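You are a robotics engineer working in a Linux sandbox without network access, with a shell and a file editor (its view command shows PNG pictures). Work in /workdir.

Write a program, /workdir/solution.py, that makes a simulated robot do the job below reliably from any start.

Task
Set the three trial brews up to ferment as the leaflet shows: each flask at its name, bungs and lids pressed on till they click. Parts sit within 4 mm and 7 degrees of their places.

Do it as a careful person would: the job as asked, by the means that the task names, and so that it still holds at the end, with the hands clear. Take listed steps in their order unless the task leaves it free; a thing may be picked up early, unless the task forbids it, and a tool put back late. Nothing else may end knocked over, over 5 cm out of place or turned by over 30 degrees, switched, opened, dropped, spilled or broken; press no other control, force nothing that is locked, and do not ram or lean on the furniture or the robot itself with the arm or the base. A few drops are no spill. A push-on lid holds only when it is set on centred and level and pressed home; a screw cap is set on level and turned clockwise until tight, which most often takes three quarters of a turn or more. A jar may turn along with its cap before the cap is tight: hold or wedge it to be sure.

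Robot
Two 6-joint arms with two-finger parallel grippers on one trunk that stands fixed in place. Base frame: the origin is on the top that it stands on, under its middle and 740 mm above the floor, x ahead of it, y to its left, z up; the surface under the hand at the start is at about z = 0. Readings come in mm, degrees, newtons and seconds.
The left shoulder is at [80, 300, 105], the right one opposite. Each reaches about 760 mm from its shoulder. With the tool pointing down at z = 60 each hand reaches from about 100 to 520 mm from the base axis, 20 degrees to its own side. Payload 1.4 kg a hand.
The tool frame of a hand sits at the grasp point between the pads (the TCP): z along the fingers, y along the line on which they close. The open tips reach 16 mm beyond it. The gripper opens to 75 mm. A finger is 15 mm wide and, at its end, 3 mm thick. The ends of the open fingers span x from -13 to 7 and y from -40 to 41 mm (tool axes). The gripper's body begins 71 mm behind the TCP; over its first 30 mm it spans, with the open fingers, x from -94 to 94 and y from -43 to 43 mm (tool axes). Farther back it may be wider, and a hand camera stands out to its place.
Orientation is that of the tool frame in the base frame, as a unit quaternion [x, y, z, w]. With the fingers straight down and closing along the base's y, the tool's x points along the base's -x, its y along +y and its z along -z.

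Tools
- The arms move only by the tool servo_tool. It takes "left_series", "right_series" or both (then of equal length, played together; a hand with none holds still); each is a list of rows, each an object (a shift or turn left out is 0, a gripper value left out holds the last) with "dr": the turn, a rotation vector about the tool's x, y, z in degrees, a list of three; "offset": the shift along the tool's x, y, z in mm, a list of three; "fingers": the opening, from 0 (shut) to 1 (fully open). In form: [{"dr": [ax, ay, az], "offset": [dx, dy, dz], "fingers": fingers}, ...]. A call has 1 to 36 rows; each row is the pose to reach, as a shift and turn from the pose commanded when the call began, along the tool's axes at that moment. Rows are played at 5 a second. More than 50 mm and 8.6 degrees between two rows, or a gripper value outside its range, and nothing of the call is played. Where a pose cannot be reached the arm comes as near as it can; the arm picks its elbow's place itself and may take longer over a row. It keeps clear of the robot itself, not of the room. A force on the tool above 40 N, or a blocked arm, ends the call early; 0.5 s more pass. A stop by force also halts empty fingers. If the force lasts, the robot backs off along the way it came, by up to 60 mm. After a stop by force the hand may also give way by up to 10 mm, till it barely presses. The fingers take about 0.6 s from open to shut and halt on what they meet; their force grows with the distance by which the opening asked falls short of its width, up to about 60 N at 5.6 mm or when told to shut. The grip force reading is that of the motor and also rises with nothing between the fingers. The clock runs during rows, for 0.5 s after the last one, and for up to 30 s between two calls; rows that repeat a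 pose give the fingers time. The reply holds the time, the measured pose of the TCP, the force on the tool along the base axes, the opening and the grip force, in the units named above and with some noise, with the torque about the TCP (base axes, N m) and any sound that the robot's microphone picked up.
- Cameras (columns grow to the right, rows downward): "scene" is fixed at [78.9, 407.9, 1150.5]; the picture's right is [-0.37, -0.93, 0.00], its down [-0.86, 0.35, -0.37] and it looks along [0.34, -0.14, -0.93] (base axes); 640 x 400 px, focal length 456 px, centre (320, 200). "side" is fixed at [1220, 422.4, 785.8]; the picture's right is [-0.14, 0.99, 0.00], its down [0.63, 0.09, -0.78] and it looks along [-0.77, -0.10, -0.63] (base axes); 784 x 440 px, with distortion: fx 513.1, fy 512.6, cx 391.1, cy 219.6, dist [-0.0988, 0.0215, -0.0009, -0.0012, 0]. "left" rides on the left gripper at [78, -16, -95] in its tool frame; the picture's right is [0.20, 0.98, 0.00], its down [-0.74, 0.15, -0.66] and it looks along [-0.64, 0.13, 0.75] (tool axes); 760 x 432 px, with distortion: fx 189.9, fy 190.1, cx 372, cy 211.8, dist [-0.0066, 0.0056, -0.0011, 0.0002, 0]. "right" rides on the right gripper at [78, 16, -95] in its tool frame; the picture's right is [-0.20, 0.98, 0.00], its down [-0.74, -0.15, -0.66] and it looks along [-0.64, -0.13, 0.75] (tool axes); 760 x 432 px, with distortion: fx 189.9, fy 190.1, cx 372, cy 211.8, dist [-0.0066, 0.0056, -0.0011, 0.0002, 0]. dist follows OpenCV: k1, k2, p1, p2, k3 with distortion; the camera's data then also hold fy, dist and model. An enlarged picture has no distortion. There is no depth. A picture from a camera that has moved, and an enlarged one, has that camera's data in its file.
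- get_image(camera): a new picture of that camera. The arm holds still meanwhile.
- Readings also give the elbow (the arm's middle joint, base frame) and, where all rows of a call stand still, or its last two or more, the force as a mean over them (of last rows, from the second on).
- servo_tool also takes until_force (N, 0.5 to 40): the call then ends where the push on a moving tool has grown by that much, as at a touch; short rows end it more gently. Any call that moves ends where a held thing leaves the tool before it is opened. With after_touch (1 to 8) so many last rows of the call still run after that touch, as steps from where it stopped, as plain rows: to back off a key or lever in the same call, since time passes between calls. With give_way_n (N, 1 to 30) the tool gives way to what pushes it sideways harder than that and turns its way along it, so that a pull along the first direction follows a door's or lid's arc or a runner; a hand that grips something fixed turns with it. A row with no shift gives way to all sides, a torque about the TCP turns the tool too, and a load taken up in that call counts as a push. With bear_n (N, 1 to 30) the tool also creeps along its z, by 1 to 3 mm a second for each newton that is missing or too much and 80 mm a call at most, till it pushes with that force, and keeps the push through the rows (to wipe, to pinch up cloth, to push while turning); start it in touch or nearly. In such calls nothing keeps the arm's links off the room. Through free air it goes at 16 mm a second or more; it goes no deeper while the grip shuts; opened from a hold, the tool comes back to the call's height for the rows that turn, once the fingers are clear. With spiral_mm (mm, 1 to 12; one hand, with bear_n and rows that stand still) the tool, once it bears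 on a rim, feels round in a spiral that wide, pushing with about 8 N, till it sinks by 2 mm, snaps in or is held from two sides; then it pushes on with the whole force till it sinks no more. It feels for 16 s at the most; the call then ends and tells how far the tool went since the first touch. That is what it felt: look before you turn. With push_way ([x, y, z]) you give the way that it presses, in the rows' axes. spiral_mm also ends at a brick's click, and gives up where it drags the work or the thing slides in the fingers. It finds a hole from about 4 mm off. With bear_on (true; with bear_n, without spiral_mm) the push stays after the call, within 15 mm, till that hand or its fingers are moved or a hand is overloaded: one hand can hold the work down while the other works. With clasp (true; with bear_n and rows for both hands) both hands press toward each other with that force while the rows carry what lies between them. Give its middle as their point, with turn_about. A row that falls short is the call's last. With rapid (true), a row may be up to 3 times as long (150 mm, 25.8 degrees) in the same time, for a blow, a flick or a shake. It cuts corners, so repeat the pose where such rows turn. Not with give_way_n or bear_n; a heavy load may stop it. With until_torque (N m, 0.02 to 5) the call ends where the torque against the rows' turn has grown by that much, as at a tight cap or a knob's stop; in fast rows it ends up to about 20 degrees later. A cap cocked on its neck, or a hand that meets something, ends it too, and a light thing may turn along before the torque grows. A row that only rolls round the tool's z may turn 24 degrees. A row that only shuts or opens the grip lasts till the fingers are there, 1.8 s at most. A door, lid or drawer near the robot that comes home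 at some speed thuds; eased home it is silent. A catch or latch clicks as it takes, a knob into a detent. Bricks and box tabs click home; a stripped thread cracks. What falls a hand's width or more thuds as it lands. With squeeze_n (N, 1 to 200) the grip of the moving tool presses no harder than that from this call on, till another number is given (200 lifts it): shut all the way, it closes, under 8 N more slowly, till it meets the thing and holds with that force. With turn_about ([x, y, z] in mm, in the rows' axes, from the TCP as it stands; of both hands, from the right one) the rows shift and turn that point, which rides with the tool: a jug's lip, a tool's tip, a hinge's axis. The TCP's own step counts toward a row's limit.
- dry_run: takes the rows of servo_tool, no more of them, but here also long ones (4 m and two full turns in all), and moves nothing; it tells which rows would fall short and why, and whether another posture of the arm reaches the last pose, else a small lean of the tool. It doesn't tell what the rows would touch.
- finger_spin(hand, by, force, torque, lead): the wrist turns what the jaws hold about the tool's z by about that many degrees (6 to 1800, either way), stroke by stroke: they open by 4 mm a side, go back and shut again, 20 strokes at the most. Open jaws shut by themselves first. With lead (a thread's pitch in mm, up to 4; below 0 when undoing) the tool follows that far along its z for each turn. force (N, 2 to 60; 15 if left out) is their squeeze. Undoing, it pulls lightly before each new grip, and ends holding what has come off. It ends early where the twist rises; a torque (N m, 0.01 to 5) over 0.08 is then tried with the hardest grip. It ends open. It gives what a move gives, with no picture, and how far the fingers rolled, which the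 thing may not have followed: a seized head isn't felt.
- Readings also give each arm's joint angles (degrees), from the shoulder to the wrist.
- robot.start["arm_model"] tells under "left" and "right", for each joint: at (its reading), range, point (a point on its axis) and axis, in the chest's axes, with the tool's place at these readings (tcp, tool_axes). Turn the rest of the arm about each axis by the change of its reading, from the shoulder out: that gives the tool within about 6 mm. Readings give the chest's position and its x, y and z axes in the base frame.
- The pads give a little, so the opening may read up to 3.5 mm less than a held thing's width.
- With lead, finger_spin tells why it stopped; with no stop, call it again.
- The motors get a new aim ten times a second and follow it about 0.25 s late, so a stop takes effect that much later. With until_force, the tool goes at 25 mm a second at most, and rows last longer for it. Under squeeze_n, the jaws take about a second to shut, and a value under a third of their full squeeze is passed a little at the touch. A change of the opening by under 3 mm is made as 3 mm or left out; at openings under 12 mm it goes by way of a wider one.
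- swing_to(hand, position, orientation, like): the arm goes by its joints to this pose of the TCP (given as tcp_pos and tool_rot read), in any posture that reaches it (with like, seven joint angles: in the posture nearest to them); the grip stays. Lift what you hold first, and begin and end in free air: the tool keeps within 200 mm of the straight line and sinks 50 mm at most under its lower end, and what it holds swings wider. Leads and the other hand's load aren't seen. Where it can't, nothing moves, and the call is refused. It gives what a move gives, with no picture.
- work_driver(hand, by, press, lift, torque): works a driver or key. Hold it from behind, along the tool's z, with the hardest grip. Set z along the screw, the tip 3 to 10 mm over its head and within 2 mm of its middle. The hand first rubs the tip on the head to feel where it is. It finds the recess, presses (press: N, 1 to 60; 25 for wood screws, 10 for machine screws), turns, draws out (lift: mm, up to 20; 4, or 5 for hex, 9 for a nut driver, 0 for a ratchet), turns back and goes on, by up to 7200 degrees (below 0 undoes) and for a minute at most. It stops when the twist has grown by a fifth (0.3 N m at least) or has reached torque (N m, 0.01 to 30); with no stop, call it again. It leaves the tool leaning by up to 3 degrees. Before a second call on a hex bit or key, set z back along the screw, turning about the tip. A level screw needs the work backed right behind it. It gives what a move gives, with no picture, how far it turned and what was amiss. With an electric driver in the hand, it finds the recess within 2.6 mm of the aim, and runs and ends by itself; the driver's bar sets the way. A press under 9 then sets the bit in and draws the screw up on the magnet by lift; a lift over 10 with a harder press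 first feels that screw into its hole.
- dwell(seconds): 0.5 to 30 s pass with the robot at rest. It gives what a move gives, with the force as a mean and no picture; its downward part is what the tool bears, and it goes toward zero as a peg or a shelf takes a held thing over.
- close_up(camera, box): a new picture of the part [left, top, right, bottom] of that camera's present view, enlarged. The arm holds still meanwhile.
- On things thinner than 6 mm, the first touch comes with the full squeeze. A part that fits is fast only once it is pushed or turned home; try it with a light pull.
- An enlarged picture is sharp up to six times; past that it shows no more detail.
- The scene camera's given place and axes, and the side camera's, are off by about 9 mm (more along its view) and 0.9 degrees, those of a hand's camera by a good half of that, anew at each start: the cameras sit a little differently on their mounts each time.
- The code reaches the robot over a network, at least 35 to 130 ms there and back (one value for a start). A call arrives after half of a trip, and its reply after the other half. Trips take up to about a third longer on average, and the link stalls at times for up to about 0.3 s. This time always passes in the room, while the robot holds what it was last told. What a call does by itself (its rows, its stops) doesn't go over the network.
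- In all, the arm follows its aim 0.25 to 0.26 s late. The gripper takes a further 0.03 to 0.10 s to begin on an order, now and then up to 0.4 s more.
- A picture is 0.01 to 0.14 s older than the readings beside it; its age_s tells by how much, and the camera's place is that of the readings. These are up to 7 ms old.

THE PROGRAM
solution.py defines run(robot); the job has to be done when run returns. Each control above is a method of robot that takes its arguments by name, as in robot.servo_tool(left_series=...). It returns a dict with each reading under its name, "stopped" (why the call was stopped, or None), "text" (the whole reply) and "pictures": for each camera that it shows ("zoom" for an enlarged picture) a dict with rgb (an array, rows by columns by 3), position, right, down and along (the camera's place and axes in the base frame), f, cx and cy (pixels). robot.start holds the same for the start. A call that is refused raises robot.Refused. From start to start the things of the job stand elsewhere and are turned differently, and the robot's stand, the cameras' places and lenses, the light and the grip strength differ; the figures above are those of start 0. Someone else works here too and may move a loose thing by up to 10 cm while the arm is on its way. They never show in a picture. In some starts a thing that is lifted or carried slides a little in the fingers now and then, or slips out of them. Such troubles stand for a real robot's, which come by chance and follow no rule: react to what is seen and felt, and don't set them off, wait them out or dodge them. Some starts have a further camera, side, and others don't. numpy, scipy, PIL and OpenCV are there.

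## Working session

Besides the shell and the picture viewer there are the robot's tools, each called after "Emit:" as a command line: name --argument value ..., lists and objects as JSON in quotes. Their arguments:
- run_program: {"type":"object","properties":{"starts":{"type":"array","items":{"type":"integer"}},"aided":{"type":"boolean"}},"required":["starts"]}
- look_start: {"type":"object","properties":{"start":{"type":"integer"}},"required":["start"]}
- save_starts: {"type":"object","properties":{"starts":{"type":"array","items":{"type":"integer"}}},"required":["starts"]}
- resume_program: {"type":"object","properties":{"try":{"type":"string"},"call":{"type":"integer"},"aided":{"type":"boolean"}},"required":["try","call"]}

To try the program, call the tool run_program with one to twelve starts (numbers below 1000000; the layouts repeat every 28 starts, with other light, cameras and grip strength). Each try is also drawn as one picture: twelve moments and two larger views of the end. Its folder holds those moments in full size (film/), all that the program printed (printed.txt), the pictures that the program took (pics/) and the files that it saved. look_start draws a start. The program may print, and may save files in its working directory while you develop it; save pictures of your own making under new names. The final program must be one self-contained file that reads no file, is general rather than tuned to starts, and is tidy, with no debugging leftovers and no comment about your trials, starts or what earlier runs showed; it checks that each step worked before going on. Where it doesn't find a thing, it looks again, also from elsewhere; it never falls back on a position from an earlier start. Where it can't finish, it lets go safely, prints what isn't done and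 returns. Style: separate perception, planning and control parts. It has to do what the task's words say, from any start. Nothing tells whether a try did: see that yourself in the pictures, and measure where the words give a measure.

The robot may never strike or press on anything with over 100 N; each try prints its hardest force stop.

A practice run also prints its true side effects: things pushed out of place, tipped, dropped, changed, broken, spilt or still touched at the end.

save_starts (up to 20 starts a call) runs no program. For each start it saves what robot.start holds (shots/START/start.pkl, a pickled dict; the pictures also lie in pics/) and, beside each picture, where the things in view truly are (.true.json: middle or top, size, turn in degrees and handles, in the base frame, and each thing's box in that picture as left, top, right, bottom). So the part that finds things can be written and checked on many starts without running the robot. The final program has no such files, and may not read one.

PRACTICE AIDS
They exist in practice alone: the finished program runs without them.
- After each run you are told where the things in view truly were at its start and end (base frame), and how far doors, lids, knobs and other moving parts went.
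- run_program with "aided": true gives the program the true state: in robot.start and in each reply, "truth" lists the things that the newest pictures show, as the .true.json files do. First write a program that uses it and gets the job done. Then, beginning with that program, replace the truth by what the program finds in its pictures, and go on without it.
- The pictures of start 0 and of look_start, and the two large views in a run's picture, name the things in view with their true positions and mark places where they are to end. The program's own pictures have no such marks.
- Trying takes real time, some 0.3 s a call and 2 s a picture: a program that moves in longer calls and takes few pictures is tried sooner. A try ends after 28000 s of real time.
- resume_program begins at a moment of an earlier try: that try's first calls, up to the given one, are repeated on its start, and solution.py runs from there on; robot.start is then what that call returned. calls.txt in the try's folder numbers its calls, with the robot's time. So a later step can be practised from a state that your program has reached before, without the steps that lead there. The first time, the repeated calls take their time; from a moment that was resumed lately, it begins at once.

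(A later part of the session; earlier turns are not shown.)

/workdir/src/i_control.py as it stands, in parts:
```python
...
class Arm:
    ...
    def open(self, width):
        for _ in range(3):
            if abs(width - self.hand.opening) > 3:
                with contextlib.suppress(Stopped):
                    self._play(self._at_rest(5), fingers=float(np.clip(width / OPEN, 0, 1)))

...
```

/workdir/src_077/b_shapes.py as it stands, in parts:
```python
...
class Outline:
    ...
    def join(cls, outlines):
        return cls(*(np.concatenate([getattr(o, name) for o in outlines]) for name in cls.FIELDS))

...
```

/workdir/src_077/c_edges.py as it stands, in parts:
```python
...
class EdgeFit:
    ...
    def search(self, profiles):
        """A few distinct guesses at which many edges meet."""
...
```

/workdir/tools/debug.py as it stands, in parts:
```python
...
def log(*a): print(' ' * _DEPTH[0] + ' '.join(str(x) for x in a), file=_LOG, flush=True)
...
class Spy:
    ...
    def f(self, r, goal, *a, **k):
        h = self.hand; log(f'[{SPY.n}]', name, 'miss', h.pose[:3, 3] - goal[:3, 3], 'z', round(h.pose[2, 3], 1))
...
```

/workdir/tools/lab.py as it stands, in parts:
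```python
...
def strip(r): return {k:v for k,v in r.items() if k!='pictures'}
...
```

Emit:
run_program --starts '[27,55,89,101,102,103,105,113,95,99,106,110]' --aided true

```text
start 27: the program ran to its end; ended at 1226 s after 1025 calls; force stops 0; side effects: none; picture: runs/077_start27/film.png
truly, at the start (base frame, mm): flask stand middle [436.0, 89.0, 12.0], turned -175.0 degrees; cider flask middle [712.0, 81.0, 78.0], turned -152.0 degrees; plum wine flask middle [805.0, -77.0, 78.0], turned 171.0 degrees; ginger beer flask middle [800.0, 194.0, 78.0], turned -152.0 degrees; catch jar middle [573.0, -113.0, 58.0], turned -173.0 degrees; airlock cup middle [299.0, -122.0, 52.0], turned 166.0 degrees; airlock float middle [326.0, 210.0, 15.0], turned -175.0 degrees; airlock cup middle [231.0, -106.0, 52.0], turned 166.0 degrees; airlock float middle [221.0, 216.0, 15.0], turned -146.0 degrees; blow-off tube middle [147.0, -133.0, 88.0], turned 76.0 degrees; bored bung middle [165.0, 20.0, 14.0], turned 170.0 degrees; bored bung middle [101.0, 37.0, 14.0], turned 177.0 degrees; bored bung middle [45.0, -77.0, 14.0], turned -173.0 degrees; airlock lid middle [187.0, 85.0, 6.0], turned -173.0 degrees; airlock lid middle [-12.0, 200.0, 6.0], turned -150.0 degrees; leaflet middle [551.0, -296.0, 133.0], turned 175.0 degrees
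truly, at the end (base frame, mm): flask stand middle [436.0, 89.0, 12.0], turned -175.0 degrees; cider flask middle [580.0, 96.0, 86.0], turned -155.0 degrees; plum wine flask middle [475.0, 87.0, 86.0], turned -95.0 degrees; ginger beer flask middle [370.0, 79.0, 86.0], turned 171.0 degrees; catch jar middle [281.0, 70.0, 66.0], turned 179.0 degrees; airlock cup middle [475.0, 86.0, 195.0], turned -111.0 degrees; airlock float middle [476.0, 88.0, 203.0], turned -177.0 degrees; airlock cup middle [580.0, 96.0, 195.0], turned -84.0 degrees; airlock float middle [582.0, 95.0, 203.0], turned -175.0 degrees; blow-off tube middle [329.0, 75.0, 140.0], turned -174.0 degrees; bored bung middle [370.0, 79.0, 161.0], turned 171.0 degrees; bored bung middle [475.0, 87.0, 161.0], turned -95.0 degrees; bored bung middle [580.0, 96.0, 161.0], turned -65.0 degrees; airlock lid middle [475.0, 86.0, 235.0], turned 179.0 degrees; airlock lid middle [580.0, 96.0, 235.0], turned 107.0 degrees; leaflet middle [562.0, -306.0, 133.0], turned 177.0 degrees
survey 54 shift [ 1. -3.] [('leaflet', [-0.0, -2.0], -4)]
CI 1,0,0 b1,0,0 c1,0,0 f-1,1,0/t7 l1,0,0 PL 1,-1,0 b1,-1,0 c1,0,0 f0,-2,0 l1,0,0 GI 2,-2,0 b2,-2,0 WA 1,-1,0 TUBE -1,-1,-2/t5
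own ci 0.7,-1.6 pl -0.1,0.7 gi -1.2,1.5 wa 1.8,-0.8
placed 14 calls 1025 sim 1226 real 3271 wait 3143 ['855 put: there is no free way for the arm', '856 put: there is no free way for the arm', '857 put: there is no free way for the arm']

start 55: the program ran to its end; ended at 1322 s after 1091 calls; force stops 0; side effects: none; picture: runs/077_start55/film.png
truly, at the start (base frame, mm): flask stand middle [436.0, 89.0, 12.0], turned -175.0 degrees; cider flask middle [712.0, 81.0, 78.0], turned -152.0 degrees; plum wine flask middle [805.0, -77.0, 78.0], turned 171.0 degrees; ginger beer flask middle [800.0, 194.0, 78.0], turned -152.0 degrees; catch jar middle [573.0, -113.0, 58.0], turned -173.0 degrees; airlock cup middle [299.0, -122.0, 52.0], turned 166.0 degrees; airlock float middle [326.0, 210.0, 15.0], turned -175.0 degrees; airlock cup middle [231.0, -106.0, 52.0], turned 166.0 degrees; airlock float middle [221.0, 216.0, 15.0], turned -146.0 degrees; blow-off tube middle [147.0, -133.0, 88.0], turned 76.0 degrees; bored bung middle [165.0, 20.0, 14.0], turned 170.0 degrees; bored bung middle [101.0, 37.0, 14.0], turned 177.0 degrees; bored bung middle [45.0, -77.0, 14.0], turned -173.0 degrees; airlock lid middle [187.0, 85.0, 6.0], turned -173.0 degrees; airlock lid middle [-12.0, 200.0, 6.0], turned -150.0 degrees; leaflet middle [551.0, -296.0, 133.0], turned 175.0 degrees
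truly, at the end (base frame, mm): flask stand middle [436.0, 89.0, 12.0], turned -175.0 degrees; cider flask middle [580.0, 94.0, 86.0], turned -141.0 degrees; plum wine flask middle [475.0, 86.0, 86.0], turned -136.0 degrees; ginger beer flask middle [370.0, 79.0, 86.0], turned -178.0 degrees; catch jar middle [281.0, 71.0, 66.0], turned -178.0 degrees; airlock cup middle [475.0, 85.0, 195.0], turned -110.0 degrees; airlock float middle [472.0, 84.0, 203.0], turned -176.0 degrees; airlock cup middle [580.0, 94.0, 195.0], turned -85.0 degrees; blow-off tube middle [329.0, 75.0, 140.0], turned -175.0 degrees; bored bung middle [370.0, 79.0, 161.0], turned -178.0 degrees; bored bung middle [475.0, 86.0, 161.0], turned -46.0 degrees; bored bung middle [580.0, 94.0, 161.0], turned 129.0 degrees; airlock lid middle [475.0, 85.0, 235.0], turned -178.0 degrees; airlock lid middle [580.0, 94.0, 235.0], turned 132.0 degrees; leaflet middle [559.0, -304.0, 133.0], turned 177.0 degrees; airlock holder middle [226.0, -104.0, 35.0], turned 166.0 degrees
survey 47 shift [-4.  5.] [('leaflet', [7.0, -42.0], 2)]
CI 1,2,0 b1,2,0 c1,2,0 l1,2,0 PL 1,0,0 b1,0,0 c1,1,0 f5,2,0/t1 l1,1,0 GI 2,-2,0 b2,-2,0 WA 1,-2,0 TUBE -1,-1,-2/t5
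own ci -0.1,-1.5 pl 0.0,0.8 gi -0.3,0.1 wa 1.2,-1.0
placed 14 calls 1091 sim 1322 real 3750 wait 3616 ['529 put: there is no free way for the arm', "600 confirm: the bung doesn't sit as it should", '947 put: there is no free way for the arm']

start 89: the program ran to its end; ended at 996 s after 870 calls; force stops 0; side effects: none; picture: runs/077_start89/film.png
truly, at the start (base frame, mm): flask stand middle [396.0, 206.0, 12.0], turned -130.0 degrees; cider flask middle [571.0, 471.0, 78.0], turned -146.0 degrees; plum wine flask middle [724.0, 412.0, 78.0], turned -110.0 degrees; ginger beer flask middle [651.0, 568.0, 78.0], turned -127.0 degrees; catch jar middle [584.0, 229.0, 58.0], turned -140.0 degrees; airlock cup middle [339.0, -74.0, 52.0], turned -141.0 degrees; airlock float middle [173.0, 232.0, 15.0], turned -128.0 degrees; airlock cup middle [284.0, -118.0, 52.0], turned -141.0 degrees; airlock float middle [153.0, 147.0, 15.0], turned -101.0 degrees; blow-off tube middle [259.0, -198.0, 88.0], turned 134.0 degrees; bored bung middle [258.0, -22.0, 14.0], turned -147.0 degrees; bored bung middle [190.0, -42.0, 14.0], turned -135.0 degrees; bored bung middle [164.0, -107.0, 14.0], turned -155.0 degrees; airlock lid middle [55.0, 119.0, 6.0], turned -106.0 degrees; airlock lid middle [100.0, 48.0, 6.0], turned -96.0 degrees; airlock holder middle [280.0, -121.0, 35.0], turned -141.0 degrees
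truly, at the end (base frame, mm): flask stand middle [396.0, 206.0, 12.0], turned -130.0 degrees; cider flask middle [491.0, 313.0, 86.0], turned 170.0 degrees; plum wine flask middle [424.0, 232.0, 86.0], turned -154.0 degrees; ginger beer flask middle [358.0, 152.0, 86.0], turned -166.0 degrees; catch jar middle [301.0, 81.0, 66.0], turned -174.0 degrees; airlock cup middle [425.0, 232.0, 195.0], turned -44.0 degrees; airlock float middle [491.0, 313.0, 203.0], turned -138.0 degrees; airlock cup middle [491.0, 313.0, 195.0], turned -87.0 degrees; airlock float middle [427.0, 232.0, 203.0], turned 16.0 degrees; blow-off tube middle [332.0, 119.0, 140.0], turned -129.0 degrees; bored bung middle [491.0, 313.0, 161.0], turned -100.0 degrees; bored bung middle [424.0, 232.0, 161.0], turned -64.0 degrees; bored bung middle [358.0, 152.0, 161.0], turned -76.0 degrees; airlock lid middle [491.0, 313.0, 235.0], turned 77.0 degrees; airlock lid middle [425.0, 232.0, 235.0], turned 20.0 degrees; airlock holder middle [280.0, -119.0, 35.0], turned -142.0 degrees
survey 46 shift [0. 1.] []
CI 2,-2,0 b2,-2,0 c2,-2,0 f2,-2,0 l2,-2,0 PL 2,-1,0 b2,-1,0 c1,0,0 f0,1,0 l1,0,0 GI 1,0,0 b1,0,0 WA 2,2,0 TUBE -1,1,-2/t4
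own ci 0.3,-0.4 pl 1.0,-0.9 gi -1.4,-0.4 wa 1.3,1.0
placed 14 calls 870 sim 996 real 2648 wait 2556 []

start 101: the program ran to its end; ended at 1073 s after 977 calls; force stops 0; side effects: none; picture: runs/077_start101/film.png
truly, at the start (base frame, mm): flask stand middle [443.0, 260.0, 12.0], turned -142.0 degrees; cider flask middle [671.0, 480.0, 78.0], turned -132.0 degrees; plum wine flask middle [822.0, 337.0, 78.0], turned -140.0 degrees; ginger beer flask middle [706.0, 590.0, 78.0], turned -168.0 degrees; catch jar middle [693.0, 275.0, 58.0], turned -141.0 degrees; airlock cup middle [402.0, -63.0, 52.0], turned -157.0 degrees; airlock float middle [200.0, 204.0, 15.0], turned -129.0 degrees; airlock cup middle [337.0, -90.0, 52.0], turned -157.0 degrees; airlock float middle [172.0, 88.0, 15.0], turned -118.0 degrees; blow-off tube middle [286.0, -162.0, 88.0], turned 113.0 degrees; bored bung middle [269.0, 61.0, 14.0], turned -161.0 degrees; bored bung middle [223.0, 6.0, 14.0], turned -154.0 degrees; bored bung middle [177.0, -71.0, 14.0], turned -126.0 degrees; airlock lid middle [108.0, 53.0, 6.0], turned -116.0 degrees; airlock lid middle [49.0, 107.0, 6.0], turned -125.0 degrees; airlock holder middle [333.0, -92.0, 35.0], turned -157.0 degrees
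truly, at the end (base frame, mm): flask stand middle [443.0, 260.0, 12.0], turned -142.0 degrees; cider flask middle [560.0, 343.0, 86.0], turned 173.0 degrees; plum wine flask middle [476.0, 280.0, 86.0], turned -131.0 degrees; ginger beer flask middle [396.0, 217.0, 86.0], turned 177.0 degrees; catch jar middle [322.0, 160.0, 66.0], turned -165.0 degrees; airlock cup middle [476.0, 280.0, 195.0], turned -56.0 degrees; airlock float middle [559.0, 343.0, 203.0], turned -19.0 degrees; airlock cup middle [560.0, 343.0, 195.0], turned -103.0 degrees; airlock float middle [476.0, 280.0, 203.0], turned -34.0 degrees; blow-off tube middle [361.0, 191.0, 142.0], turned -142.0 degrees; bored bung middle [476.0, 280.0, 161.0], turned -131.0 degrees; bored bung middle [560.0, 343.0, 161.0], turned -97.0 degrees; bored bung middle [396.0, 217.0, 161.0], turned -93.0 degrees; airlock lid middle [476.0, 280.0, 235.0], turned -80.0 degrees; airlock lid middle [560.0, 343.0, 235.0], turned -61.0 degrees; airlock holder middle [331.0, -91.0, 35.0], turned -158.0 degrees
survey 53 shift [10.  2.] []
CI 2,1,0 b2,1,0 c2,1,0 f2,0,0 l2,1,0 PL 2,-1,0 b2,-1,0 c2,-1,0 f2,-1,0 l2,-1,0 GI -1,-1,0 b-1,-1,0 WA 2,-2,0 TUBE -2,-2,0/t2
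own ci 0.9,-0.6 pl 0.7,-1.0 gi -1.2,-0.7 wa 2.0,-0.9
placed 14 calls 977 sim 1073 real 3010 wait 2909 ["207 put: the plum can't be set down as it is held", "207 put: the plum can't be set down as it is held", "207 put: the plum can't be set down as it is held", '717 take: the float has been moved']

start 102: the program ran to its end; ended at 831 s after 804 calls; force stops 0; side effects: none; picture: runs/077_start102/film.png
truly, at the start (base frame, mm): flask stand middle [426.0, 295.0, 12.0], turned -125.0 degrees; cider flask middle [544.0, 593.0, 78.0], turned -131.0 degrees; plum wine flask middle [702.0, 459.0, 78.0], turned -153.0 degrees; ginger beer flask middle [672.0, 621.0, 78.0], turned -122.0 degrees; catch jar middle [708.0, 335.0, 58.0], turned -131.0 degrees; airlock cup middle [386.0, -43.0, 52.0], turned -170.0 degrees; airlock float middle [134.0, 234.0, 15.0], turned -147.0 degrees; airlock cup middle [317.0, -55.0, 52.0], turned -170.0 degrees; airlock float middle [162.0, 200.0, 15.0], turned -163.0 degrees; blow-off tube middle [251.0, -114.0, 88.0], turned 100.0 degrees; bored bung middle [264.0, 71.0, 14.0], turned -138.0 degrees; bored bung middle [192.0, 54.0, 14.0], turned -139.0 degrees; bored bung middle [108.0, -50.0, 14.0], turned -123.0 degrees; airlock lid middle [47.0, 143.0, 6.0], turned -161.0 degrees; airlock lid middle [101.0, 95.0, 6.0], turned -115.0 degrees; airlock holder middle [312.0, -55.0, 35.0], turned -170.0 degrees
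truly, at the end (base frame, mm): flask stand middle [426.0, 295.0, 12.0], turned -125.0 degrees; cider flask middle [513.0, 410.0, 86.0], turned 178.0 degrees; plum wine flask middle [451.0, 324.0, 86.0], turned -177.0 degrees; ginger beer flask middle [392.0, 239.0, 86.0], turned 156.0 degrees; catch jar middle [339.0, 165.0, 66.0], turned -165.0 degrees; airlock cup middle [451.0, 325.0, 195.0], turned -68.0 degrees; airlock float middle [133.0, 235.0, 15.0], turned -147.0 degrees; airlock cup middle [513.0, 410.0, 195.0], turned -85.0 degrees; airlock float middle [162.0, 200.0, 15.0], turned -163.0 degrees; blow-off tube middle [251.0, -113.0, 88.0], turned 100.0 degrees; bored bung middle [392.0, 239.0, 161.0], turned -114.0 degrees; bored bung middle [451.0, 324.0, 161.0], turned -87.0 degrees; bored bung middle [513.0, 410.0, 161.0], turned -2.0 degrees; airlock lid middle [47.0, 143.0, 6.0], turned -161.0 degrees; airlock lid middle [101.0, 95.0, 6.0], turned -115.0 degrees; airlock holder middle [312.0, -54.0, 35.0], turned -170.0 degrees
survey 46 shift [ -2. -15.] []
Stopped, because the float isn't where it was. Not in place: float (plum), float (cider), lid (plum), lid (cider), tube (ginger).
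CI 1,-1,0 b1,-1,0 c1,-1,0 PL 2,-2,0 b2,-2,0 c1,-3,0 GI 0,-2,0 b0,-2,0 WA 1,-3,0 TUBE 326,85,-54/t1
own ci 1.2,-0.5 pl 2.1,-2.8 gi -0.6,0.1 wa 1.0,0.2
placed 9 calls 804 sim 831 real 2301 wait 2188 ["670 take: the float isn't where it was", "690 take: the float isn't where it was", "709 take: the float isn't where it was", "728 take: the float isn't where it was", "747 take: the float isn't where it was", "764 take: the float isn't where it was", "781 take: the float isn't where it was", "801 take: the float isn't where it was"]

start 103: the program ran to its end; ended at 968 s after 900 calls; force stops 0; side effects: none; picture: runs/077_start103/film.png
truly, at the start (base frame, mm): flask stand middle [413.0, 319.0, 12.0], turned -125.0 degrees; cider flask middle [611.0, 535.0, 78.0], turned -140.0 degrees; plum wine flask middle [735.0, 504.0, 78.0], turned -129.0 degrees; ginger beer flask middle [599.0, 665.0, 78.0], turned -120.0 degrees; catch jar middle [634.0, 226.0, 58.0], turned -102.0 degrees; airlock cup middle [292.0, -25.0, 52.0], turned -99.0 degrees; airlock float middle [276.0, 113.0, 15.0], turned -115.0 degrees; airlock cup middle [282.0, -95.0, 52.0], turned -99.0 degrees; airlock float middle [155.0, 279.0, 15.0], turned -108.0 degrees; blow-off tube middle [317.0, -176.0, 88.0], turned 171.0 degrees; bored bung middle [371.0, 19.0, 14.0], turned -159.0 degrees; bored bung middle [195.0, 67.0, 14.0], turned -156.0 degrees; bored bung middle [129.0, -40.0, 14.0], turned -153.0 degrees; airlock lid middle [53.0, 143.0, 6.0], turned -165.0 degrees; airlock lid middle [97.0, 48.0, 6.0], turned -173.0 degrees; airlock holder middle [281.0, -100.0, 35.0], turned -99.0 degrees
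truly, at the end (base frame, mm): flask stand middle [413.0, 319.0, 12.0], turned -125.0 degrees; cider flask middle [500.0, 436.0, 86.0], turned -158.0 degrees; plum wine flask middle [442.0, 348.0, 86.0], turned 177.0 degrees; ginger beer flask middle [380.0, 264.0, 86.0], turned -166.0 degrees; catch jar middle [328.0, 188.0, 66.0], turned -117.0 degrees; airlock cup middle [442.0, 347.0, 195.0], turned -28.0 degrees; airlock float middle [442.0, 348.0, 203.0], turned -95.0 degrees; airlock cup middle [500.0, 437.0, 195.0], turned -20.0 degrees; airlock float middle [500.0, 437.0, 203.0], turned -37.0 degrees; blow-off tube middle [355.0, 229.0, 142.0], turned -125.0 degrees; bored bung middle [500.0, 436.0, 161.0], turned -68.0 degrees; bored bung middle [442.0, 348.0, 161.0], turned -93.0 degrees; bored bung middle [380.0, 264.0, 161.0], turned -76.0 degrees; airlock lid middle [500.0, 437.0, 235.0], turned -8.0 degrees; airlock lid middle [442.0, 347.0, 235.0], turned -50.0 degrees; airlock holder middle [281.0, -98.0, 35.0], turned -99.0 degrees
survey 53 shift [-6. -4.] []
CI -1,-2,0 b-1,-2,0 c-2,-2,0 f-2,-2,0 l-2,-2,0 PL 0,1,0 b0,1,0 c0,2,0 f0,1,0 l0,2,0 GI -1,-1,0 b-1,-1,0 WA 1,0,0 TUBE -2,-2,0/t2
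own ci -0.8,-1.7 pl -0.1,1.3 gi -1.3,-0.8 wa 2.2,-0.1
placed 14 calls 900 sim 968 real 2555 wait 2457 ['774 put: there is no free way for the arm']

start 105: the program ran to its end; ended at 1004 s after 865 calls; force stops 0; side effects: none; picture: runs/077_start105/film.png
truly, at the start (base frame, mm): flask stand middle [408.0, 217.0, 12.0], turned -133.0 degrees; cider flask middle [444.0, 459.0, 78.0], turned -122.0 degrees; plum wine flask middle [719.0, 386.0, 78.0], turned -145.0 degrees; ginger beer flask middle [612.0, 507.0, 78.0], turned -125.0 degrees; catch jar middle [643.0, 275.0, 58.0], turned -151.0 degrees; airlock cup middle [419.0, -5.0, 52.0], turned -144.0 degrees; airlock float middle [153.0, 110.0, 15.0], turned -149.0 degrees; airlock cup middle [362.0, -46.0, 52.0], turned -144.0 degrees; airlock float middle [196.0, 156.0, 15.0], turned -133.0 degrees; blow-off tube middle [328.0, -128.0, 88.0], turned 126.0 degrees; bored bung middle [226.0, 30.0, 14.0], turned -151.0 degrees; bored bung middle [194.0, -39.0, 14.0], turned -150.0 degrees; bored bung middle [170.0, -117.0, 14.0], turned -115.0 degrees; airlock lid middle [86.0, 124.0, 6.0], turned -134.0 degrees; airlock lid middle [61.0, -120.0, 6.0], turned -151.0 degrees; airlock holder middle [358.0, -49.0, 35.0], turned -144.0 degrees
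truly, at the end (base frame, mm): flask stand middle [408.0, 217.0, 12.0], turned -133.0 degrees; cider flask middle [510.0, 321.0, 86.0], turned -125.0 degrees; plum wine flask middle [437.0, 243.0, 86.0], turned -170.0 degrees; ginger beer flask middle [368.0, 166.0, 86.0], turned -158.0 degrees; catch jar middle [306.0, 99.0, 66.0], turned 173.0 degrees; airlock cup middle [437.0, 242.0, 195.0], turned -42.0 degrees; airlock float middle [437.0, 243.0, 203.0], turned -54.0 degrees; airlock cup middle [510.0, 321.0, 195.0], turned -36.0 degrees; airlock float middle [509.0, 321.0, 203.0], turned -41.0 degrees; blow-off tube middle [338.0, 135.0, 141.0], turned -132.0 degrees; bored bung middle [510.0, 321.0, 161.0], turned -125.0 degrees; bored bung middle [437.0, 243.0, 161.0], turned -80.0 degrees; bored bung middle [367.0, 166.0, 161.0], turned -68.0 degrees; airlock lid middle [510.0, 321.0, 235.0], turned -74.0 degrees; airlock lid middle [437.0, 242.0, 235.0], turned -13.0 degrees
survey 51 shift [4. 2.] []
CI -1,-2,0 b-1,-2,0 c-1,-2,0 f0,-3,0 l-1,-2,0 PL 1,-3,0 b1,-3,0 c2,-2,0 f1,-3,0 l2,-2,0 GI 0,0,0 b0,-1,0 WA 1,0,0 TUBE -1,-1,-1/t4
own ci -0.5,-1.3 pl 0.5,-1.4 gi -0.9,0.0 wa 1.9,-0.9
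placed 14 calls 865 sim 1003 real 2691 wait 2590 ['184 put: stopped (left hand): the held thing left the tool; the commanded pose ']

start 113: the program ran to its end; ended at 814 s after 691 calls; force stops 0; side effects: none; picture: runs/077_start113/film.png
truly, at the start (base frame, mm): flask stand middle [235.0, 326.0, 12.0], turned -88.0 degrees; cider flask middle [120.0, 626.0, 78.0], turned -104.0 degrees; plum wine flask middle [316.0, 729.0, 78.0], turned -102.0 degrees; ginger beer flask middle [162.0, 760.0, 78.0], turned -121.0 degrees; catch jar middle [264.0, 616.0, 58.0], turned -59.0 degrees; airlock cup middle [451.0, 165.0, 52.0], turned -95.0 degrees; airlock float middle [83.0, 119.0, 15.0], turned -122.0 degrees; airlock cup middle [444.0, 95.0, 52.0], turned -95.0 degrees; airlock float middle [193.0, 58.0, 15.0], turned -62.0 degrees; blow-off tube middle [484.0, 16.0, 88.0], turned 175.0 degrees; bored bung middle [338.0, 67.0, 14.0], turned -100.0 degrees; bored bung middle [259.0, 32.0, 14.0], turned -93.0 degrees; bored bung middle [131.0, 48.0, 14.0], turned -55.0 degrees; airlock lid middle [117.0, -46.0, 6.0], turned -103.0 degrees; airlock lid middle [127.0, -108.0, 6.0], turned -90.0 degrees; leaflet middle [573.0, 441.0, 133.0], turned -102.0 degrees
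truly, at the end (base frame, mm): flask stand middle [235.0, 326.0, 12.0], turned -88.0 degrees; cider flask middle [233.0, 469.0, 86.0], turned -144.0 degrees; plum wine flask middle [238.0, 365.0, 86.0], turned -112.0 degrees; ginger beer flask middle [242.0, 263.0, 86.0], turned 145.0 degrees; catch jar middle [246.0, 170.0, 66.0], turned -146.0 degrees; airlock cup middle [238.0, 364.0, 195.0], turned -24.0 degrees; airlock float middle [234.0, 469.0, 203.0], turned 68.0 degrees; airlock cup middle [233.0, 469.0, 195.0], turned -1.0 degrees; blow-off tube middle [243.0, 219.0, 142.0], turned -88.0 degrees; bored bung middle [238.0, 365.0, 161.0], turned -22.0 degrees; bored bung middle [242.0, 263.0, 161.0], turned -35.0 degrees; bored bung middle [233.0, 469.0, 161.0], turned 36.0 degrees; airlock lid middle [233.0, 469.0, 235.0], turned 100.0 degrees; airlock lid middle [238.0, 364.0, 235.0], turned 14.0 degrees; pressing plate middle [219.0, -787.0, 20.0], turned -90.0 degrees
survey 65 shift [-7. -0.] [('leaflet', [19.0, -3.0], 0)]
CI 2,-3,0 b2,-3,0 c2,-3,0 f2,-2,0 l2,-3,0 PL 1,-2,0 b1,-2,0 c2,-2,0 l2,-2,0 GI -2,-1,0 b-2,-1,0 WA 1,0,0 TUBE -1,-2,0/t2
own ci 0.3,-1.2 pl 1.9,-1.4 gi -1.3,-1.8 wa 2.2,-1.0
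placed 14 calls 691 sim 814 real 2008 wait 1921 []

start 95: the program ran to its end; ended at 857 s after 719 calls; force stops 0; side effects: none; picture: runs/077_start95/film.png
truly, at the start (base frame, mm): flask stand middle [275.0, 284.0, 12.0], turned -89.0 degrees; cider flask middle [136.0, 544.0, 78.0], turned -88.0 degrees; plum wine flask middle [495.0, 612.0, 78.0], turned -115.0 degrees; ginger beer flask middle [242.0, 733.0, 78.0], turned -98.0 degrees; catch jar middle [403.0, 401.0, 58.0], turned -72.0 degrees; airlock cup middle [462.0, 35.0, 52.0], turned -69.0 degrees; airlock float middle [165.0, 105.0, 15.0], turned -65.0 degrees; airlock cup middle [487.0, -31.0, 52.0], turned -69.0 degrees; airlock float middle [135.0, -19.0, 15.0], turned -109.0 degrees; blow-off tube middle [558.0, -84.0, 88.0], turned -159.0 degrees; bored bung middle [378.0, 14.0, 14.0], turned -82.0 degrees; bored bung middle [318.0, 41.0, 14.0], turned -104.0 degrees; bored bung middle [323.0, -132.0, 14.0], turned -71.0 degrees; airlock lid middle [191.0, -82.0, 6.0], turned -128.0 degrees; airlock lid middle [201.0, -171.0, 6.0], turned -116.0 degrees; leaflet middle [605.0, 298.0, 133.0], turned -89.0 degrees
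truly, at the end (base frame, mm): flask stand middle [275.0, 284.0, 12.0], turned -89.0 degrees; cider flask middle [277.0, 428.0, 86.0], turned -126.0 degrees; plum wine flask middle [279.0, 323.0, 86.0], turned -132.0 degrees; ginger beer flask middle [280.0, 218.0, 86.0], turned 155.0 degrees; catch jar middle [282.0, 127.0, 66.0], turned -123.0 degrees; airlock cup middle [279.0, 323.0, 195.0], turned -31.0 degrees; airlock float middle [279.0, 425.0, 203.0], turned 57.0 degrees; airlock cup middle [278.0, 428.0, 195.0], turned 16.0 degrees; airlock float middle [279.0, 321.0, 203.0], turned -33.0 degrees; blow-off tube middle [281.0, 176.0, 141.0], turned -90.0 degrees; bored bung middle [279.0, 323.0, 161.0], turned -42.0 degrees; bored bung middle [277.0, 428.0, 161.0], turned -36.0 degrees; bored bung middle [280.0, 218.0, 161.0], turned -25.0 degrees; airlock lid middle [279.0, 323.0, 235.0], turned -49.0 degrees; airlock lid middle [278.0, 428.0, 235.0], turned -11.0 degrees
survey 53 shift [-2. -2.] [('leaflet', [42.0, 5.0], -1)]
CI 1,-1,0 b1,-1,0 c1,0,0 f4,0,0/t3 l1,0,0 PL 1,-1,0 b1,-1,0 c1,-1,0 f3,-1,0 l1,-1,0 GI 1,-2,0 b1,-2,0 WA 2,-2,0 TUBE -1,-2,-1/t4
own ci 1.0,-1.1 pl 0.3,-0.8 gi -0.8,-0.9 wa 1.9,-0.9
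placed 14 calls 719 sim 857 real 2161 wait 2076 []

start 99: the program ran to its end; ended at 849 s after 794 calls; force stops 0; side effects: none; picture: runs/077_start99/film.png
truly, at the start (base frame, mm): flask stand middle [417.0, 231.0, 12.0], turned -133.0 degrees; cider flask middle [592.0, 467.0, 78.0], turned -145.0 degrees; plum wine flask middle [789.0, 339.0, 78.0], turned -120.0 degrees; ginger beer flask middle [719.0, 538.0, 78.0], turned -124.0 degrees; catch jar middle [671.0, 258.0, 58.0], turned -136.0 degrees; airlock cup middle [457.0, -27.0, 52.0], turned -160.0 degrees; airlock float middle [211.0, 58.0, 15.0], turned -117.0 degrees; airlock cup middle [391.0, -51.0, 52.0], turned -160.0 degrees; airlock float middle [133.0, 88.0, 15.0], turned -147.0 degrees; blow-off tube middle [336.0, -121.0, 88.0], turned 110.0 degrees; bored bung middle [180.0, 145.0, 14.0], turned -166.0 degrees; bored bung middle [264.0, 37.0, 14.0], turned -151.0 degrees; bored bung middle [224.0, -109.0, 14.0], turned -166.0 degrees; airlock lid middle [152.0, -58.0, 6.0], turned -169.0 degrees; airlock lid middle [81.0, -168.0, 6.0], turned -149.0 degrees; airlock holder middle [386.0, -53.0, 35.0], turned -160.0 degrees
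truly, at the end (base frame, mm): flask stand middle [417.0, 231.0, 12.0], turned -133.0 degrees; cider flask middle [519.0, 334.0, 86.0], turned -160.0 degrees; plum wine flask middle [449.0, 257.0, 86.0], turned -149.0 degrees; ginger beer flask middle [377.0, 181.0, 86.0], turned -140.0 degrees; catch jar middle [314.0, 113.0, 66.0], turned -168.0 degrees; airlock cup middle [449.0, 257.0, 195.0], turned -88.0 degrees; airlock float middle [449.0, 254.0, 203.0], turned -85.0 degrees; airlock cup middle [518.0, 334.0, 195.0], turned -79.0 degrees; airlock float middle [519.0, 334.0, 203.0], turned -109.0 degrees; blow-off tube middle [348.0, 149.0, 142.0], turned -133.0 degrees; bored bung middle [449.0, 257.0, 161.0], turned -149.0 degrees; bored bung middle [519.0, 334.0, 161.0], turned -160.0 degrees; bored bung middle [377.0, 181.0, 161.0], turned -140.0 degrees; airlock lid middle [449.0, 257.0, 235.0], turned -98.0 degrees; airlock lid middle [518.0, 334.0, 235.0], turned -42.0 degrees; airlock holder middle [385.0, -48.0, 35.0], turned -162.0 degrees
survey 46 shift [ 3. -0.] []
CI 0,-2,0 b0,-2,0 c1,-2,0 f0,-2,0 l1,-2,0 PL -1,0,0 b-1,0,0 c-1,0,0 f1,2,0/t4 l-1,0,0 GI -1,-1,0 b-1,-1,0 WA 2,-1,0 TUBE -2,-1,0/t2
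own ci 0.0,-0.7 pl -0.6,-0.1 gi -1.9,-0.8 wa 2.2,-0.9
placed 14 calls 794 sim 849 real 2179 wait 2095 []

start 106: the program ran to its end; ended at 431 s after 823 calls; force stops 0; side effects: none; picture: runs/077_start106/film.png
truly, at the start (base frame, mm): flask stand middle [432.0, 242.0, 12.0], turned -135.0 degrees; cider flask middle [566.0, 483.0, 78.0], turned -140.0 degrees; plum wine flask middle [772.0, 435.0, 78.0], turned -140.0 degrees; ginger beer flask middle [644.0, 563.0, 78.0], turned -159.0 degrees; catch jar middle [635.0, 410.0, 58.0], turned -99.0 degrees; airlock cup middle [397.0, 6.0, 52.0], turned -141.0 degrees; airlock float middle [238.0, 94.0, 15.0], turned -159.0 degrees; airlock cup middle [343.0, -39.0, 52.0], turned -141.0 degrees; airlock float middle [215.0, 184.0, 15.0], turned -153.0 degrees; blow-off tube middle [315.0, -123.0, 88.0], turned 129.0 degrees; bored bung middle [281.0, 56.0, 14.0], turned -141.0 degrees; bored bung middle [234.0, 20.0, 14.0], turned -136.0 degrees; bored bung middle [162.0, -49.0, 14.0], turned -128.0 degrees; airlock lid middle [73.0, 88.0, 6.0], turned -121.0 degrees; airlock lid middle [147.0, -151.0, 6.0], turned -121.0 degrees; airlock holder middle [339.0, -42.0, 35.0], turned -141.0 degrees
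truly, at the end (base frame, mm): flask stand middle [432.0, 242.0, 12.0], turned -135.0 degrees; cider flask middle [566.0, 483.0, 78.0], turned -140.0 degrees; plum wine flask middle [672.0, 262.0, 36.0], turned 163.0 degrees; ginger beer flask middle [391.0, 193.0, 86.0], turned -161.0 degrees; catch jar middle [325.0, 127.0, 66.0], turned -168.0 degrees; airlock cup middle [397.0, 6.0, 52.0], turned -141.0 degrees; airlock float middle [238.0, 94.0, 15.0], turned -159.0 degrees; airlock cup middle [343.0, -39.0, 52.0], turned -141.0 degrees; airlock float middle [215.0, 184.0, 15.0], turned -153.0 degrees; blow-off tube middle [315.0, -123.0, 88.0], turned 129.0 degrees; bored bung middle [281.0, 56.0, 14.0], turned -141.0 degrees; bored bung middle [234.0, 20.0, 14.0], turned -136.0 degrees; bored bung middle [162.0, -49.0, 14.0], turned -128.0 degrees; airlock lid middle [73.0, 88.0, 6.0], turned -121.0 degrees; airlock lid middle [147.0, -151.0, 6.0], turned -121.0 degrees; apple pulp bag middle [-292.0, -658.0, 49.0], turned -135.0 degrees
survey 46 shift [-10.  -7.] []
Stopped, because the plum isn't where it was. Not in place: plum (plum), cider (cider), bung (ginger), bung (plum), bung (cider), cup (plum), cup (cider), float (plum), float (cider), lid (plum), lid (cider), tube (ginger).
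CI -120,-82,-8 PL -144,150,-50/t90 GI -1,0,0 WA 2,0,0 TUBE 232,169,-54/t1
own gi -1.8,1.7 wa 2.5,-0.4
placed 2 calls 823 sim 430 real 1518 wait 1407 ['194 put: stopped (left hand): the held thing left the tool; the commanded pose ', "355 find: the plum can't be found", "390 take: the plum isn't where it was", "553 find: the plum can't be found", "589 take: the plum isn't where it was", "616 take: the plum isn't where it was", "785 find: the plum can't be found", "820 take: the plum isn't where it was"]

start 110: the program ran to its end; ended at 1123 s after 986 calls; force stops 0; side effects: none; picture: runs/077_start110/film.png
truly, at the start (base frame, mm): flask stand middle [447.0, 273.0, 12.0], turned -132.0 degrees; cider flask middle [584.0, 537.0, 78.0], turned -152.0 degrees; plum wine flask middle [755.0, 383.0, 78.0], turned -142.0 degrees; ginger beer flask middle [731.0, 552.0, 78.0], turned -155.0 degrees; catch jar middle [599.0, 244.0, 58.0], turned -109.0 degrees; airlock cup middle [280.0, 1.0, 52.0], turned -125.0 degrees; airlock float middle [188.0, 142.0, 15.0], turned -116.0 degrees; airlock cup middle [239.0, -56.0, 52.0], turned -125.0 degrees; airlock float middle [102.0, 154.0, 15.0], turned -124.0 degrees; blow-off tube middle [234.0, -145.0, 88.0], turned 145.0 degrees; bored bung middle [234.0, 74.0, 14.0], turned -124.0 degrees; bored bung middle [186.0, 31.0, 14.0], turned -103.0 degrees; bored bung middle [98.0, -40.0, 14.0], turned -134.0 degrees; airlock lid middle [122.0, 216.0, 6.0], turned -124.0 degrees; airlock lid middle [-42.0, 99.0, 6.0], turned -112.0 degrees; airlock holder middle [236.0, -60.0, 35.0], turned -125.0 degrees
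truly, at the end (base frame, mm): flask stand middle [447.0, 273.0, 12.0], turned -132.0 degrees; cider flask middle [547.0, 377.0, 86.0], turned -177.0 degrees; plum wine flask middle [478.0, 297.0, 86.0], turned -154.0 degrees; ginger beer flask middle [405.0, 221.0, 86.0], turned 171.0 degrees; catch jar middle [347.0, 153.0, 66.0], turned -133.0 degrees; airlock cup middle [478.0, 297.0, 195.0], turned -38.0 degrees; airlock float middle [479.0, 297.0, 203.0], turned -25.0 degrees; airlock cup middle [547.0, 378.0, 195.0], turned -34.0 degrees; airlock float middle [548.0, 379.0, 203.0], turned 20.0 degrees; blow-off tube middle [378.0, 189.0, 140.0], turned -132.0 degrees; bored bung middle [478.0, 297.0, 161.0], turned -64.0 degrees; bored bung middle [405.0, 221.0, 161.0], turned -9.0 degrees; bored bung middle [547.0, 377.0, 161.0], turned 3.0 degrees; airlock lid middle [547.0, 378.0, 235.0], turned -77.0 degrees; airlock lid middle [478.0, 297.0, 235.0], turned -13.0 degrees; airlock holder middle [236.0, -59.0, 35.0], turned -126.0 degrees
survey 55 shift [-4.  7.] []
CI 1,-1,0 b1,-1,0 c0,-2,0 f-1,-2,0 l0,-2,0 PL 1,1,0 b1,1,0 c1,1,0 f1,2,0 l1,1,0 GI 2,-2,0 b2,-2,0 WA 1,0,0 TUBE 0,-1,-2/t5
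own ci 0.1,-0.6 pl 1.1,1.1 gi -0.2,-0.4 wa 1.9,-0.3
placed 14 calls 986 sim 1123 real 3010 wait 2904 []
```

```bash
cd /workdir; python3 - <<'E'
import re,glob,ast,numpy as np
for run in sorted(glob.glob('runs/07[157]_*')):
    L=open(run+'/log.txt').read().split('\n'); out=[]
    for i,l in enumerate(L):
        if '_let_go' in l and 'on cup' in l:
            prev=[x for x in L[max(i-6,0):i] if 'float' in x and ' off ' in x]
            if not prev: continue
            m=re.search(r'off \[(.*?)\] tilt \[(.*?)\]',prev[-1]); 
            tr=next((x for x in L[i:i+12] if x.strip().startswith('true')),None); s=''
            def rel(tr):
                T=ast.literal_eval(tr.strip()[5:]); f=[t for t in T if t[0]=='float']; c=[t for t in T if t[0]=='k cup']
                return f"{np.subtract(f[0][1],c[0][1])[:2].tolist()} z{f[0][1][2]} t{f[0][3]}" if f and c else '?'
            later=[x for x in L[i+12:] if x.strip().startswith('true') and "'lid'" in x or x.strip().startswith('true') and "k lid" in x]
            out.append(f"{l.split()[-1]} off {' '.join(m[1].split())} tilt {' '.join(m[2].split())} -> {rel(tr) if tr else None}")
    print(run[5:], ' | '.join(out))
E
grep -n '"cup": Shape' -A22 src/b_shapes.py
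```

```text
071_start20 h-2/p41 off 0.7 -0.4 40. tilt 0.4 -0.4 -> [2, 0] z203 t0 | h13/p46 off 1. -0.3 40.8 tilt 0.3 -0. -> [1, 0] z203 t0
071_start4 h-0/p41 off 0.3 -0.5 41.8 tilt 0.2 -0.2 -> [1, -2] z203 t0 | h10/p45 off 0.6 0.1 39.1 tilt -2.1 0.1 -> [1, 0] z203 t0
071_start66 h-1/p41 off 2.3 0.7 41.5 tilt -2. -0.8 -> [-1, -1] z203 t0 | h2/p50 off -0.8 0. 42. tilt 0. -0.1 -> [-1, 0] z203 t0
071_start67 h5/p45 off -0.8 -0.8 41.4 tilt 0.7 -0.2 -> [-1, 0] z203 t0 | h29/p41 off -0.1 -0.2 41.1 tilt 0.3 -0. -> [0, 0] z203 t0
071_start69 h-4/p40 off -0.5 -0. 41.5 tilt 0.6 -0.4 -> [1, 0] z203 t0 | h6/p41 off -1. 0.2 39.1 tilt 0.7 -0.1 -> [-1, 0] z203 t0
071_start71 h-2/p41 off 1.1 -0.6 41.3 tilt 0.1 0.2 -> [1, -1] z203 t0 | h1/p45 off -0.5 0.2 42.2 tilt -0.1 0.1 -> [0, 1] z203 t0
071_start72 h1/p41 off 0.4 -2.7 40.9 tilt 0.5 0.1 -> [0, -2] z203 t0 | h6/p50 off 0.4 -0.2 39.3 tilt 0.7 0.2 -> [2, 1] z203 t0
071_start78 h-5/p41 off 1.1 0.2 38.9 tilt 0.5 -0.1 -> [0, 0] z203 t0 | h7/p45 off -0.6 -0.1 39.4 tilt -0.1 0.1 -> [-1, 0] z203 t0
071_start79 h-9/p36 off -0.5 -2.9 41. tilt 0.5 -0.1 -> [0, -2] z203 t5 | h4/p40 off 0.1 -0.8 40. tilt 0.3 -0.1 -> [1, -1] z203 t0
071_start80 h-2/p41 off 0.1 0. 40.5 tilt 0.6 0.3 -> [0, 0] z203 t0 | h2/p45 off -0.7 -1.2 40.2 tilt 0.4 -0.1 -> [-1, 0] z203 t0
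071_start81 h-5/p40 off 0.1 -0.2 39.7 tilt 0.5 -0. -> [1, 0] z203 t0 | h4/p45 off 0.9 0.1 40. tilt 0. -0.2 -> [2, 0] z203 t0
071_start82 h-3/p40 off 0.7 0.2 40.1 tilt -1.6 -0.9 -> [1, 0] z204 t1 | h9/p50 off 0.2 0.2 40. tilt 0.3 -0.2 -> [1, 0] z203 t0
075_start66 h-2/p40 off -0.4 0.1 41.3 tilt 0.2 0.2 -> [0, 0] z203 t0 | h2/p49 off 0.5 -0.2 41.7 tilt 0. -0.3 -> [1, 0] z203 t0
075_start84 h-7/p41 off -0. 0.2 41.2 tilt 0.2 -0.5 -> [0, 0] z203 t0 | h-3/p45 off -1. -0.6 40.4 tilt 0.6 -0.1 -> [-1, -1] z203 t0
075_start85 h23/p45 off 0.2 -1.4 41.1 tilt 0.6 0. -> [0, -3] z203 t0 | h42/p34 off -0.4 -0.1 40.7 tilt 0.7 0. -> [0, 0] z203 t0
075_start86 h-8/p34 off 0.4 -1.2 40.8 tilt 0.3 -0.2 -> [2, -1] z203 t0 | h-0/p39 off -0.3 -0.2 39.6 tilt 0.8 -0. -> [0, 0] z203 t0
075_start87 h6/p40 off -1.7 0.5 39.5 tilt 0.3 0.1 -> [-2, 1] z203 t0 | h12/p50 off 0.5 -0.2 40.2 tilt 0.7 -0.2 -> [1, -1] z203 t0
075_start90 h-10/p41 off 0.2 -0.1 40. tilt -0.8 -0.4 -> [1, 0] z203 t0 | h5/p40 off 0.4 -0.1 39.2 tilt 0.6 -0.5 -> [0, 0] z203 t0
075_start91 h0/p35 off 0. -0.1 40.9 tilt 0.1 -0.1 -> [1, 0] z203 t0 | h8/p45 off 0. -0.7 40.2 tilt 1.2 -0. -> [3, 0] z203 t1
075_start92 h-4/p36 off -0. 0.5 40.6 tilt 0. -0.1 -> [-1, 0] z203 t0 | h3/p45 off -1.3 0.5 41.8 tilt 0.4 -0. -> [-1, 1] z203 t0
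075_start93 h-6/p41 off -0.3 -0.1 40.6 tilt 0.2 -0.1 -> [0, 0] z203 t0 | h4/p50 off -1.7 0.3 41.4 tilt -0.3 -0.3 -> [-2, 0] z203 t0
075_start94 h-5/p40 off 0.1 -0.1 41.3 tilt 0.1 0.1 -> [0, 0] z203 t0 | h9/p51 off -0.2 -0.2 40.2 tilt 0.2 0.1 -> [0, 0] z203 t0
075_start96 h-4/p41 off 0.2 0.3 40.7 tilt 0.3 -0. -> [0, 0] z203 t0 | h7/p46 off -0.4 -0.5 40.7 tilt 0.3 0.1 -> [0, 0] z203 t0
075_start98 h-3/p40 off 0.6 0.4 40.8 tilt 0.8 -0.2 -> [1, 0] z203 t1 | h9/p45 off 0.2 0.8 40.8 tilt 0. -0.2 -> [0, 1] z203 t0
077_start101 h-6/p40 off -1.2 -0.2 41.4 tilt 0.5 0.2 -> [0, 0] z203 t0 | h3/p50 off -0.6 -0.4 39.4 tilt 0.3 0.3 -> [0, 0] z203 t0
077_start102 
077_start103 h9/p45 off -0.5 0.2 40.2 tilt 0.4 -0.2 -> [0, 0] z203 t0 | h15/p45 off -0.1 0.4 40.8 tilt -0.2 -0.1 -> [0, 0] z203 t0
077_start105 h-8/p40 off -0.4 0.3 40.9 tilt 0.3 -0.4 -> [0, 0] z203 t0 | h-0/p45 off -0.8 -0.3 40.2 tilt 0.5 0.2 -> [0, 0] z203 t0
077_start106 
077_start110 h-2/p40 off 0.5 -0.5 41. tilt 1.1 -0.2 -> [1, 0] z203 t1 | h10/p50 off 0.2 0.6 38.9 tilt 0.2 -0.2 -> [1, 1] z203 t0
077_start113 h20/p45 off -0.1 -0.1 41. tilt 0.3 0. -> [0, 0] z203 t0 | h42/p34 off 0.5 -0. 42.1 tilt 0.2 0.1 -> [1, 1] z203 t0
077_start27 h-27/p45 off 0.1 0.3 40.2 tilt 0.3 -0. -> [1, 2] z203 t0 | h-24/p60 off -0.5 -1.8 39.1 tilt 0.2 0.3 -> [2, -2] z203 t3
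077_start55 h-29/p45 off -0.6 -1.1 44.3 tilt -0.7 0. -> [-2, -2] z203 t1 | h-23/p60 off 0.9 -0.4 41.9 tilt -0.5 0.2 -> [-1, 0] z203 t0
077_start89 h-12/p35 off 0.3 0.1 41.3 tilt 0.3 -0.3 -> [1, 0] z203 t0 | h5/p40 off -0.2 0. 40.3 tilt 0.6 0. -> [1, 1] z203 t0
077_start95 h4/p45 off -0.1 -1.5 40.1 tilt 0.7 0. -> [0, -2] z203 t0 | h29/p40 off -0.3 -1.6 40.7 tilt 0.4 0.1 -> [1, -2] z203 t2
077_start99 h-8/p40 off 1. 0.4 40.3 tilt -2.1 -0.5 -> [0, -3] z203 t3 | h7/p46 off 0. 0.4 39.8 tilt 0.3 -0.1 -> [0, 0] z203 t0
321:    "cup": Shape([Lathe([(0, 0, "white", ""), (3.2, 0, "white", "o|"), (4.8, 3.5, "white", "|"), (4.8, 22, "white", ""),
322-                         (11, 22, "any", "|"), (17, 28, "white", "o|"), (17, 84, "white", "o"),
323-                         (14, 84, "white", "o"), (14, 30, "white", "")])],
324-                 [round_hull([(4.8, 0), (4.8, 22)]), round_hull([(11, 22), (17, 28), (17, 84)])]),
325-    "holder": Shape([Block((200, 70, 32), "wood"),
326-                     Lathe([(0, 32, "wood", ""), (11, 32, "wood", "|"), (11, 70, "wood", "o"), (6, 70, "wood", "")],
327-                           TUBE_SEAT[:2])],
328-                    [box_hull((-100, -35, 0), (100, 35, 32)), round_hull([(11, 32), (11, 70)], TUBE_SEAT[:2])]),
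329-    "tube": Shape([Pipe(4.8, TUBE_SPAN, 161, 16.5, 122),
330-                   Lathe([(0, 96, "white", ""), (3.2, 96, "white", "o|"), (4.8, 100, "white", "|"),
331-                          (4.8, 116, "white", ""), (8, 116, "white", "o|"), (8, 120, "white", "o"),
332-                          (4.8, 120, "white", "")], (TUBE_SPAN, 0))],
333-                  [round_hull([(5, 0), (5, 160)]), box_hull((-5, -5, 154), (TUBE_SPAN + 5, 5, 166)),
334-                   round_hull([(5, 96), (8, 118), (5, 160)], (TUBE_SPAN, 0))]),
335-    "leaflet": leaflet_shape(),
336-}
337-
338-
339-# ======================================================================================
340-# MODEL: the room that the robot takes
341-# ======================================================================================
342-
343-def open_fingers_shape():
```

```bash
cd /workdir; n=$(grep -n "FAIL" runs/077_start102/log.txt | head -1 | cut -d: -f1); sed -n "$((n-22)),$((n+50))p" runs/077_start102/log.txt | cut -c1-130 | grep -v " bear "
```

```text
== checkpoint 654 placed 9 real 1825 wait 1729
[654 t702] place float:pl float:ci
 chose ('float', 'plum') 0.36 [164.5 189.4]
 [654 t702] park R 1.22
 [654 t702] take L float h-96/p35 on cup
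  [656] round scene st tu pl gi 
  [658] round left wa li li fl 
  strayed left [('holder', array([306., -70.]))]
  [659] left holder NO 32/30 at [305.9 -70.4  -0.1] tilt 0.0
  [661] fit holder [304. -71.] (0.43, 81)
  [661] fit holder [304. -71.] (0.55, 80)
  again scene holder True [305.6 -69.4]
  [663] round left wa li li fl fl 
  strayed left [('holder', array([304., -69.]))]
  [664] left holder NO 15/14 at [304.4 -68.7   0. ] tilt 0.0
  [666] fit holder [303. -70.] (0.44, 81)
  [666] fit holder [303. -70.] (0.53, 81)
  again scene holder True [304.4 -68.7]
  [667] left float 58/58 at [163.  191.5   0.1] tilt 0.1
  [668] glide miss [-0.7  2.   0.2] z 49.0
  [669] come_in miss [-1.3 -0.6  0.5] z 33.5
  [670] left float NO 39/38 at [163.  191.5   0.1] tilt 0.1
  FAIL take the float isn't where it was
[670 t718] recover the float isn't where it was
 [671] glide miss [ 0.5  0.9 -0. ] z 77.0
 [671 t721] find float
  again scene float False [163.  191.5]
  [674] fit float [404. 713.] (0.08, 75)
  [675] fit float [411. 740.] (0.28, 75)
  again right float False [163.  191.5]
  [676] left float 60/59 at [162.9 191.6   0.1] tilt 0.1
[676 t721] place float:pl float:ci
 chose ('float', 'plum') 0.36 [162.9 191.6]
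 [676 t721] park R 1.22
 [676 t721] take L float h-99/p35 on cup
  [677] round scene st tu pl ci gi 
  [678] round left wa li fl fl 
  strayed left [('holder', array([303., -68.]))]
  [679] left holder NO 14/14 at [303.5 -67.7   0. ] tilt 0.0
  [681] fit holder [302. -69.] (0.43, 81)
  [681] fit holder [302. -69.] (0.53, 81)
  again scene holder True [303.5 -67.6]
  [683] round left wa li li fl fl 
  strayed left [('holder', array([303., -67.]))]
  [684] left holder NO 5/6 at [302.8 -67.    0. ] tilt 0.0
  [686] fit holder [301. -68.] (0.42, 79)
  [686] fit holder [301. -68.] (0.55, 80)
  again scene holder True [302.8 -66.9]
  [687] left float 60/59 at [161.9 193.4   0.1] tilt 0.1
  [688] glide miss [-1.6  0.4 -1. ] z 47.8
  [689] come_in miss [-1.6  0.9  0.4] z 33.4
  [690] left float NO 42/42 at [161.9 193.4   0.1] tilt 0.1
  FAIL take the float isn't where it was
[690 t731] recover the float isn't where it was
 [691] glide miss [ 1.1  0.4 -1. ] z 77.7
 [691 t734] find float
  again scene float False [161.9 193.4]
  [694] fit float [408. 728.] (0.14, 75)
  again right float False [161.9 193.4]
  [695] left float 61/61 at [161.4 193.6   0.2] tilt 0.1
[695 t734] place float:pl float:ci
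 chose ('float', 'plum') 0.3 [161.4 193.6]
 [695 t734] park R 1.22
 [695 t734] take L float h-111/p35 on cup
  [696] round scene st tu pl ci gi 
  [697] round left wa li li fl fl 
  strayed left [('holder', array([302., -67.]))]
  [698] left holder NO 6/6 at [301.6 -66.7   0. ] tilt 0.0
  [700] fit holder [300. -68.] (0.44, 82)
  [700] fit holder [300. -68.] (0.54, 81)
  again scene holder True [301.6 -66.7]
  [702] round left wa li li fl fl 
  strayed left [('holder', array([302., -67.]))]
```

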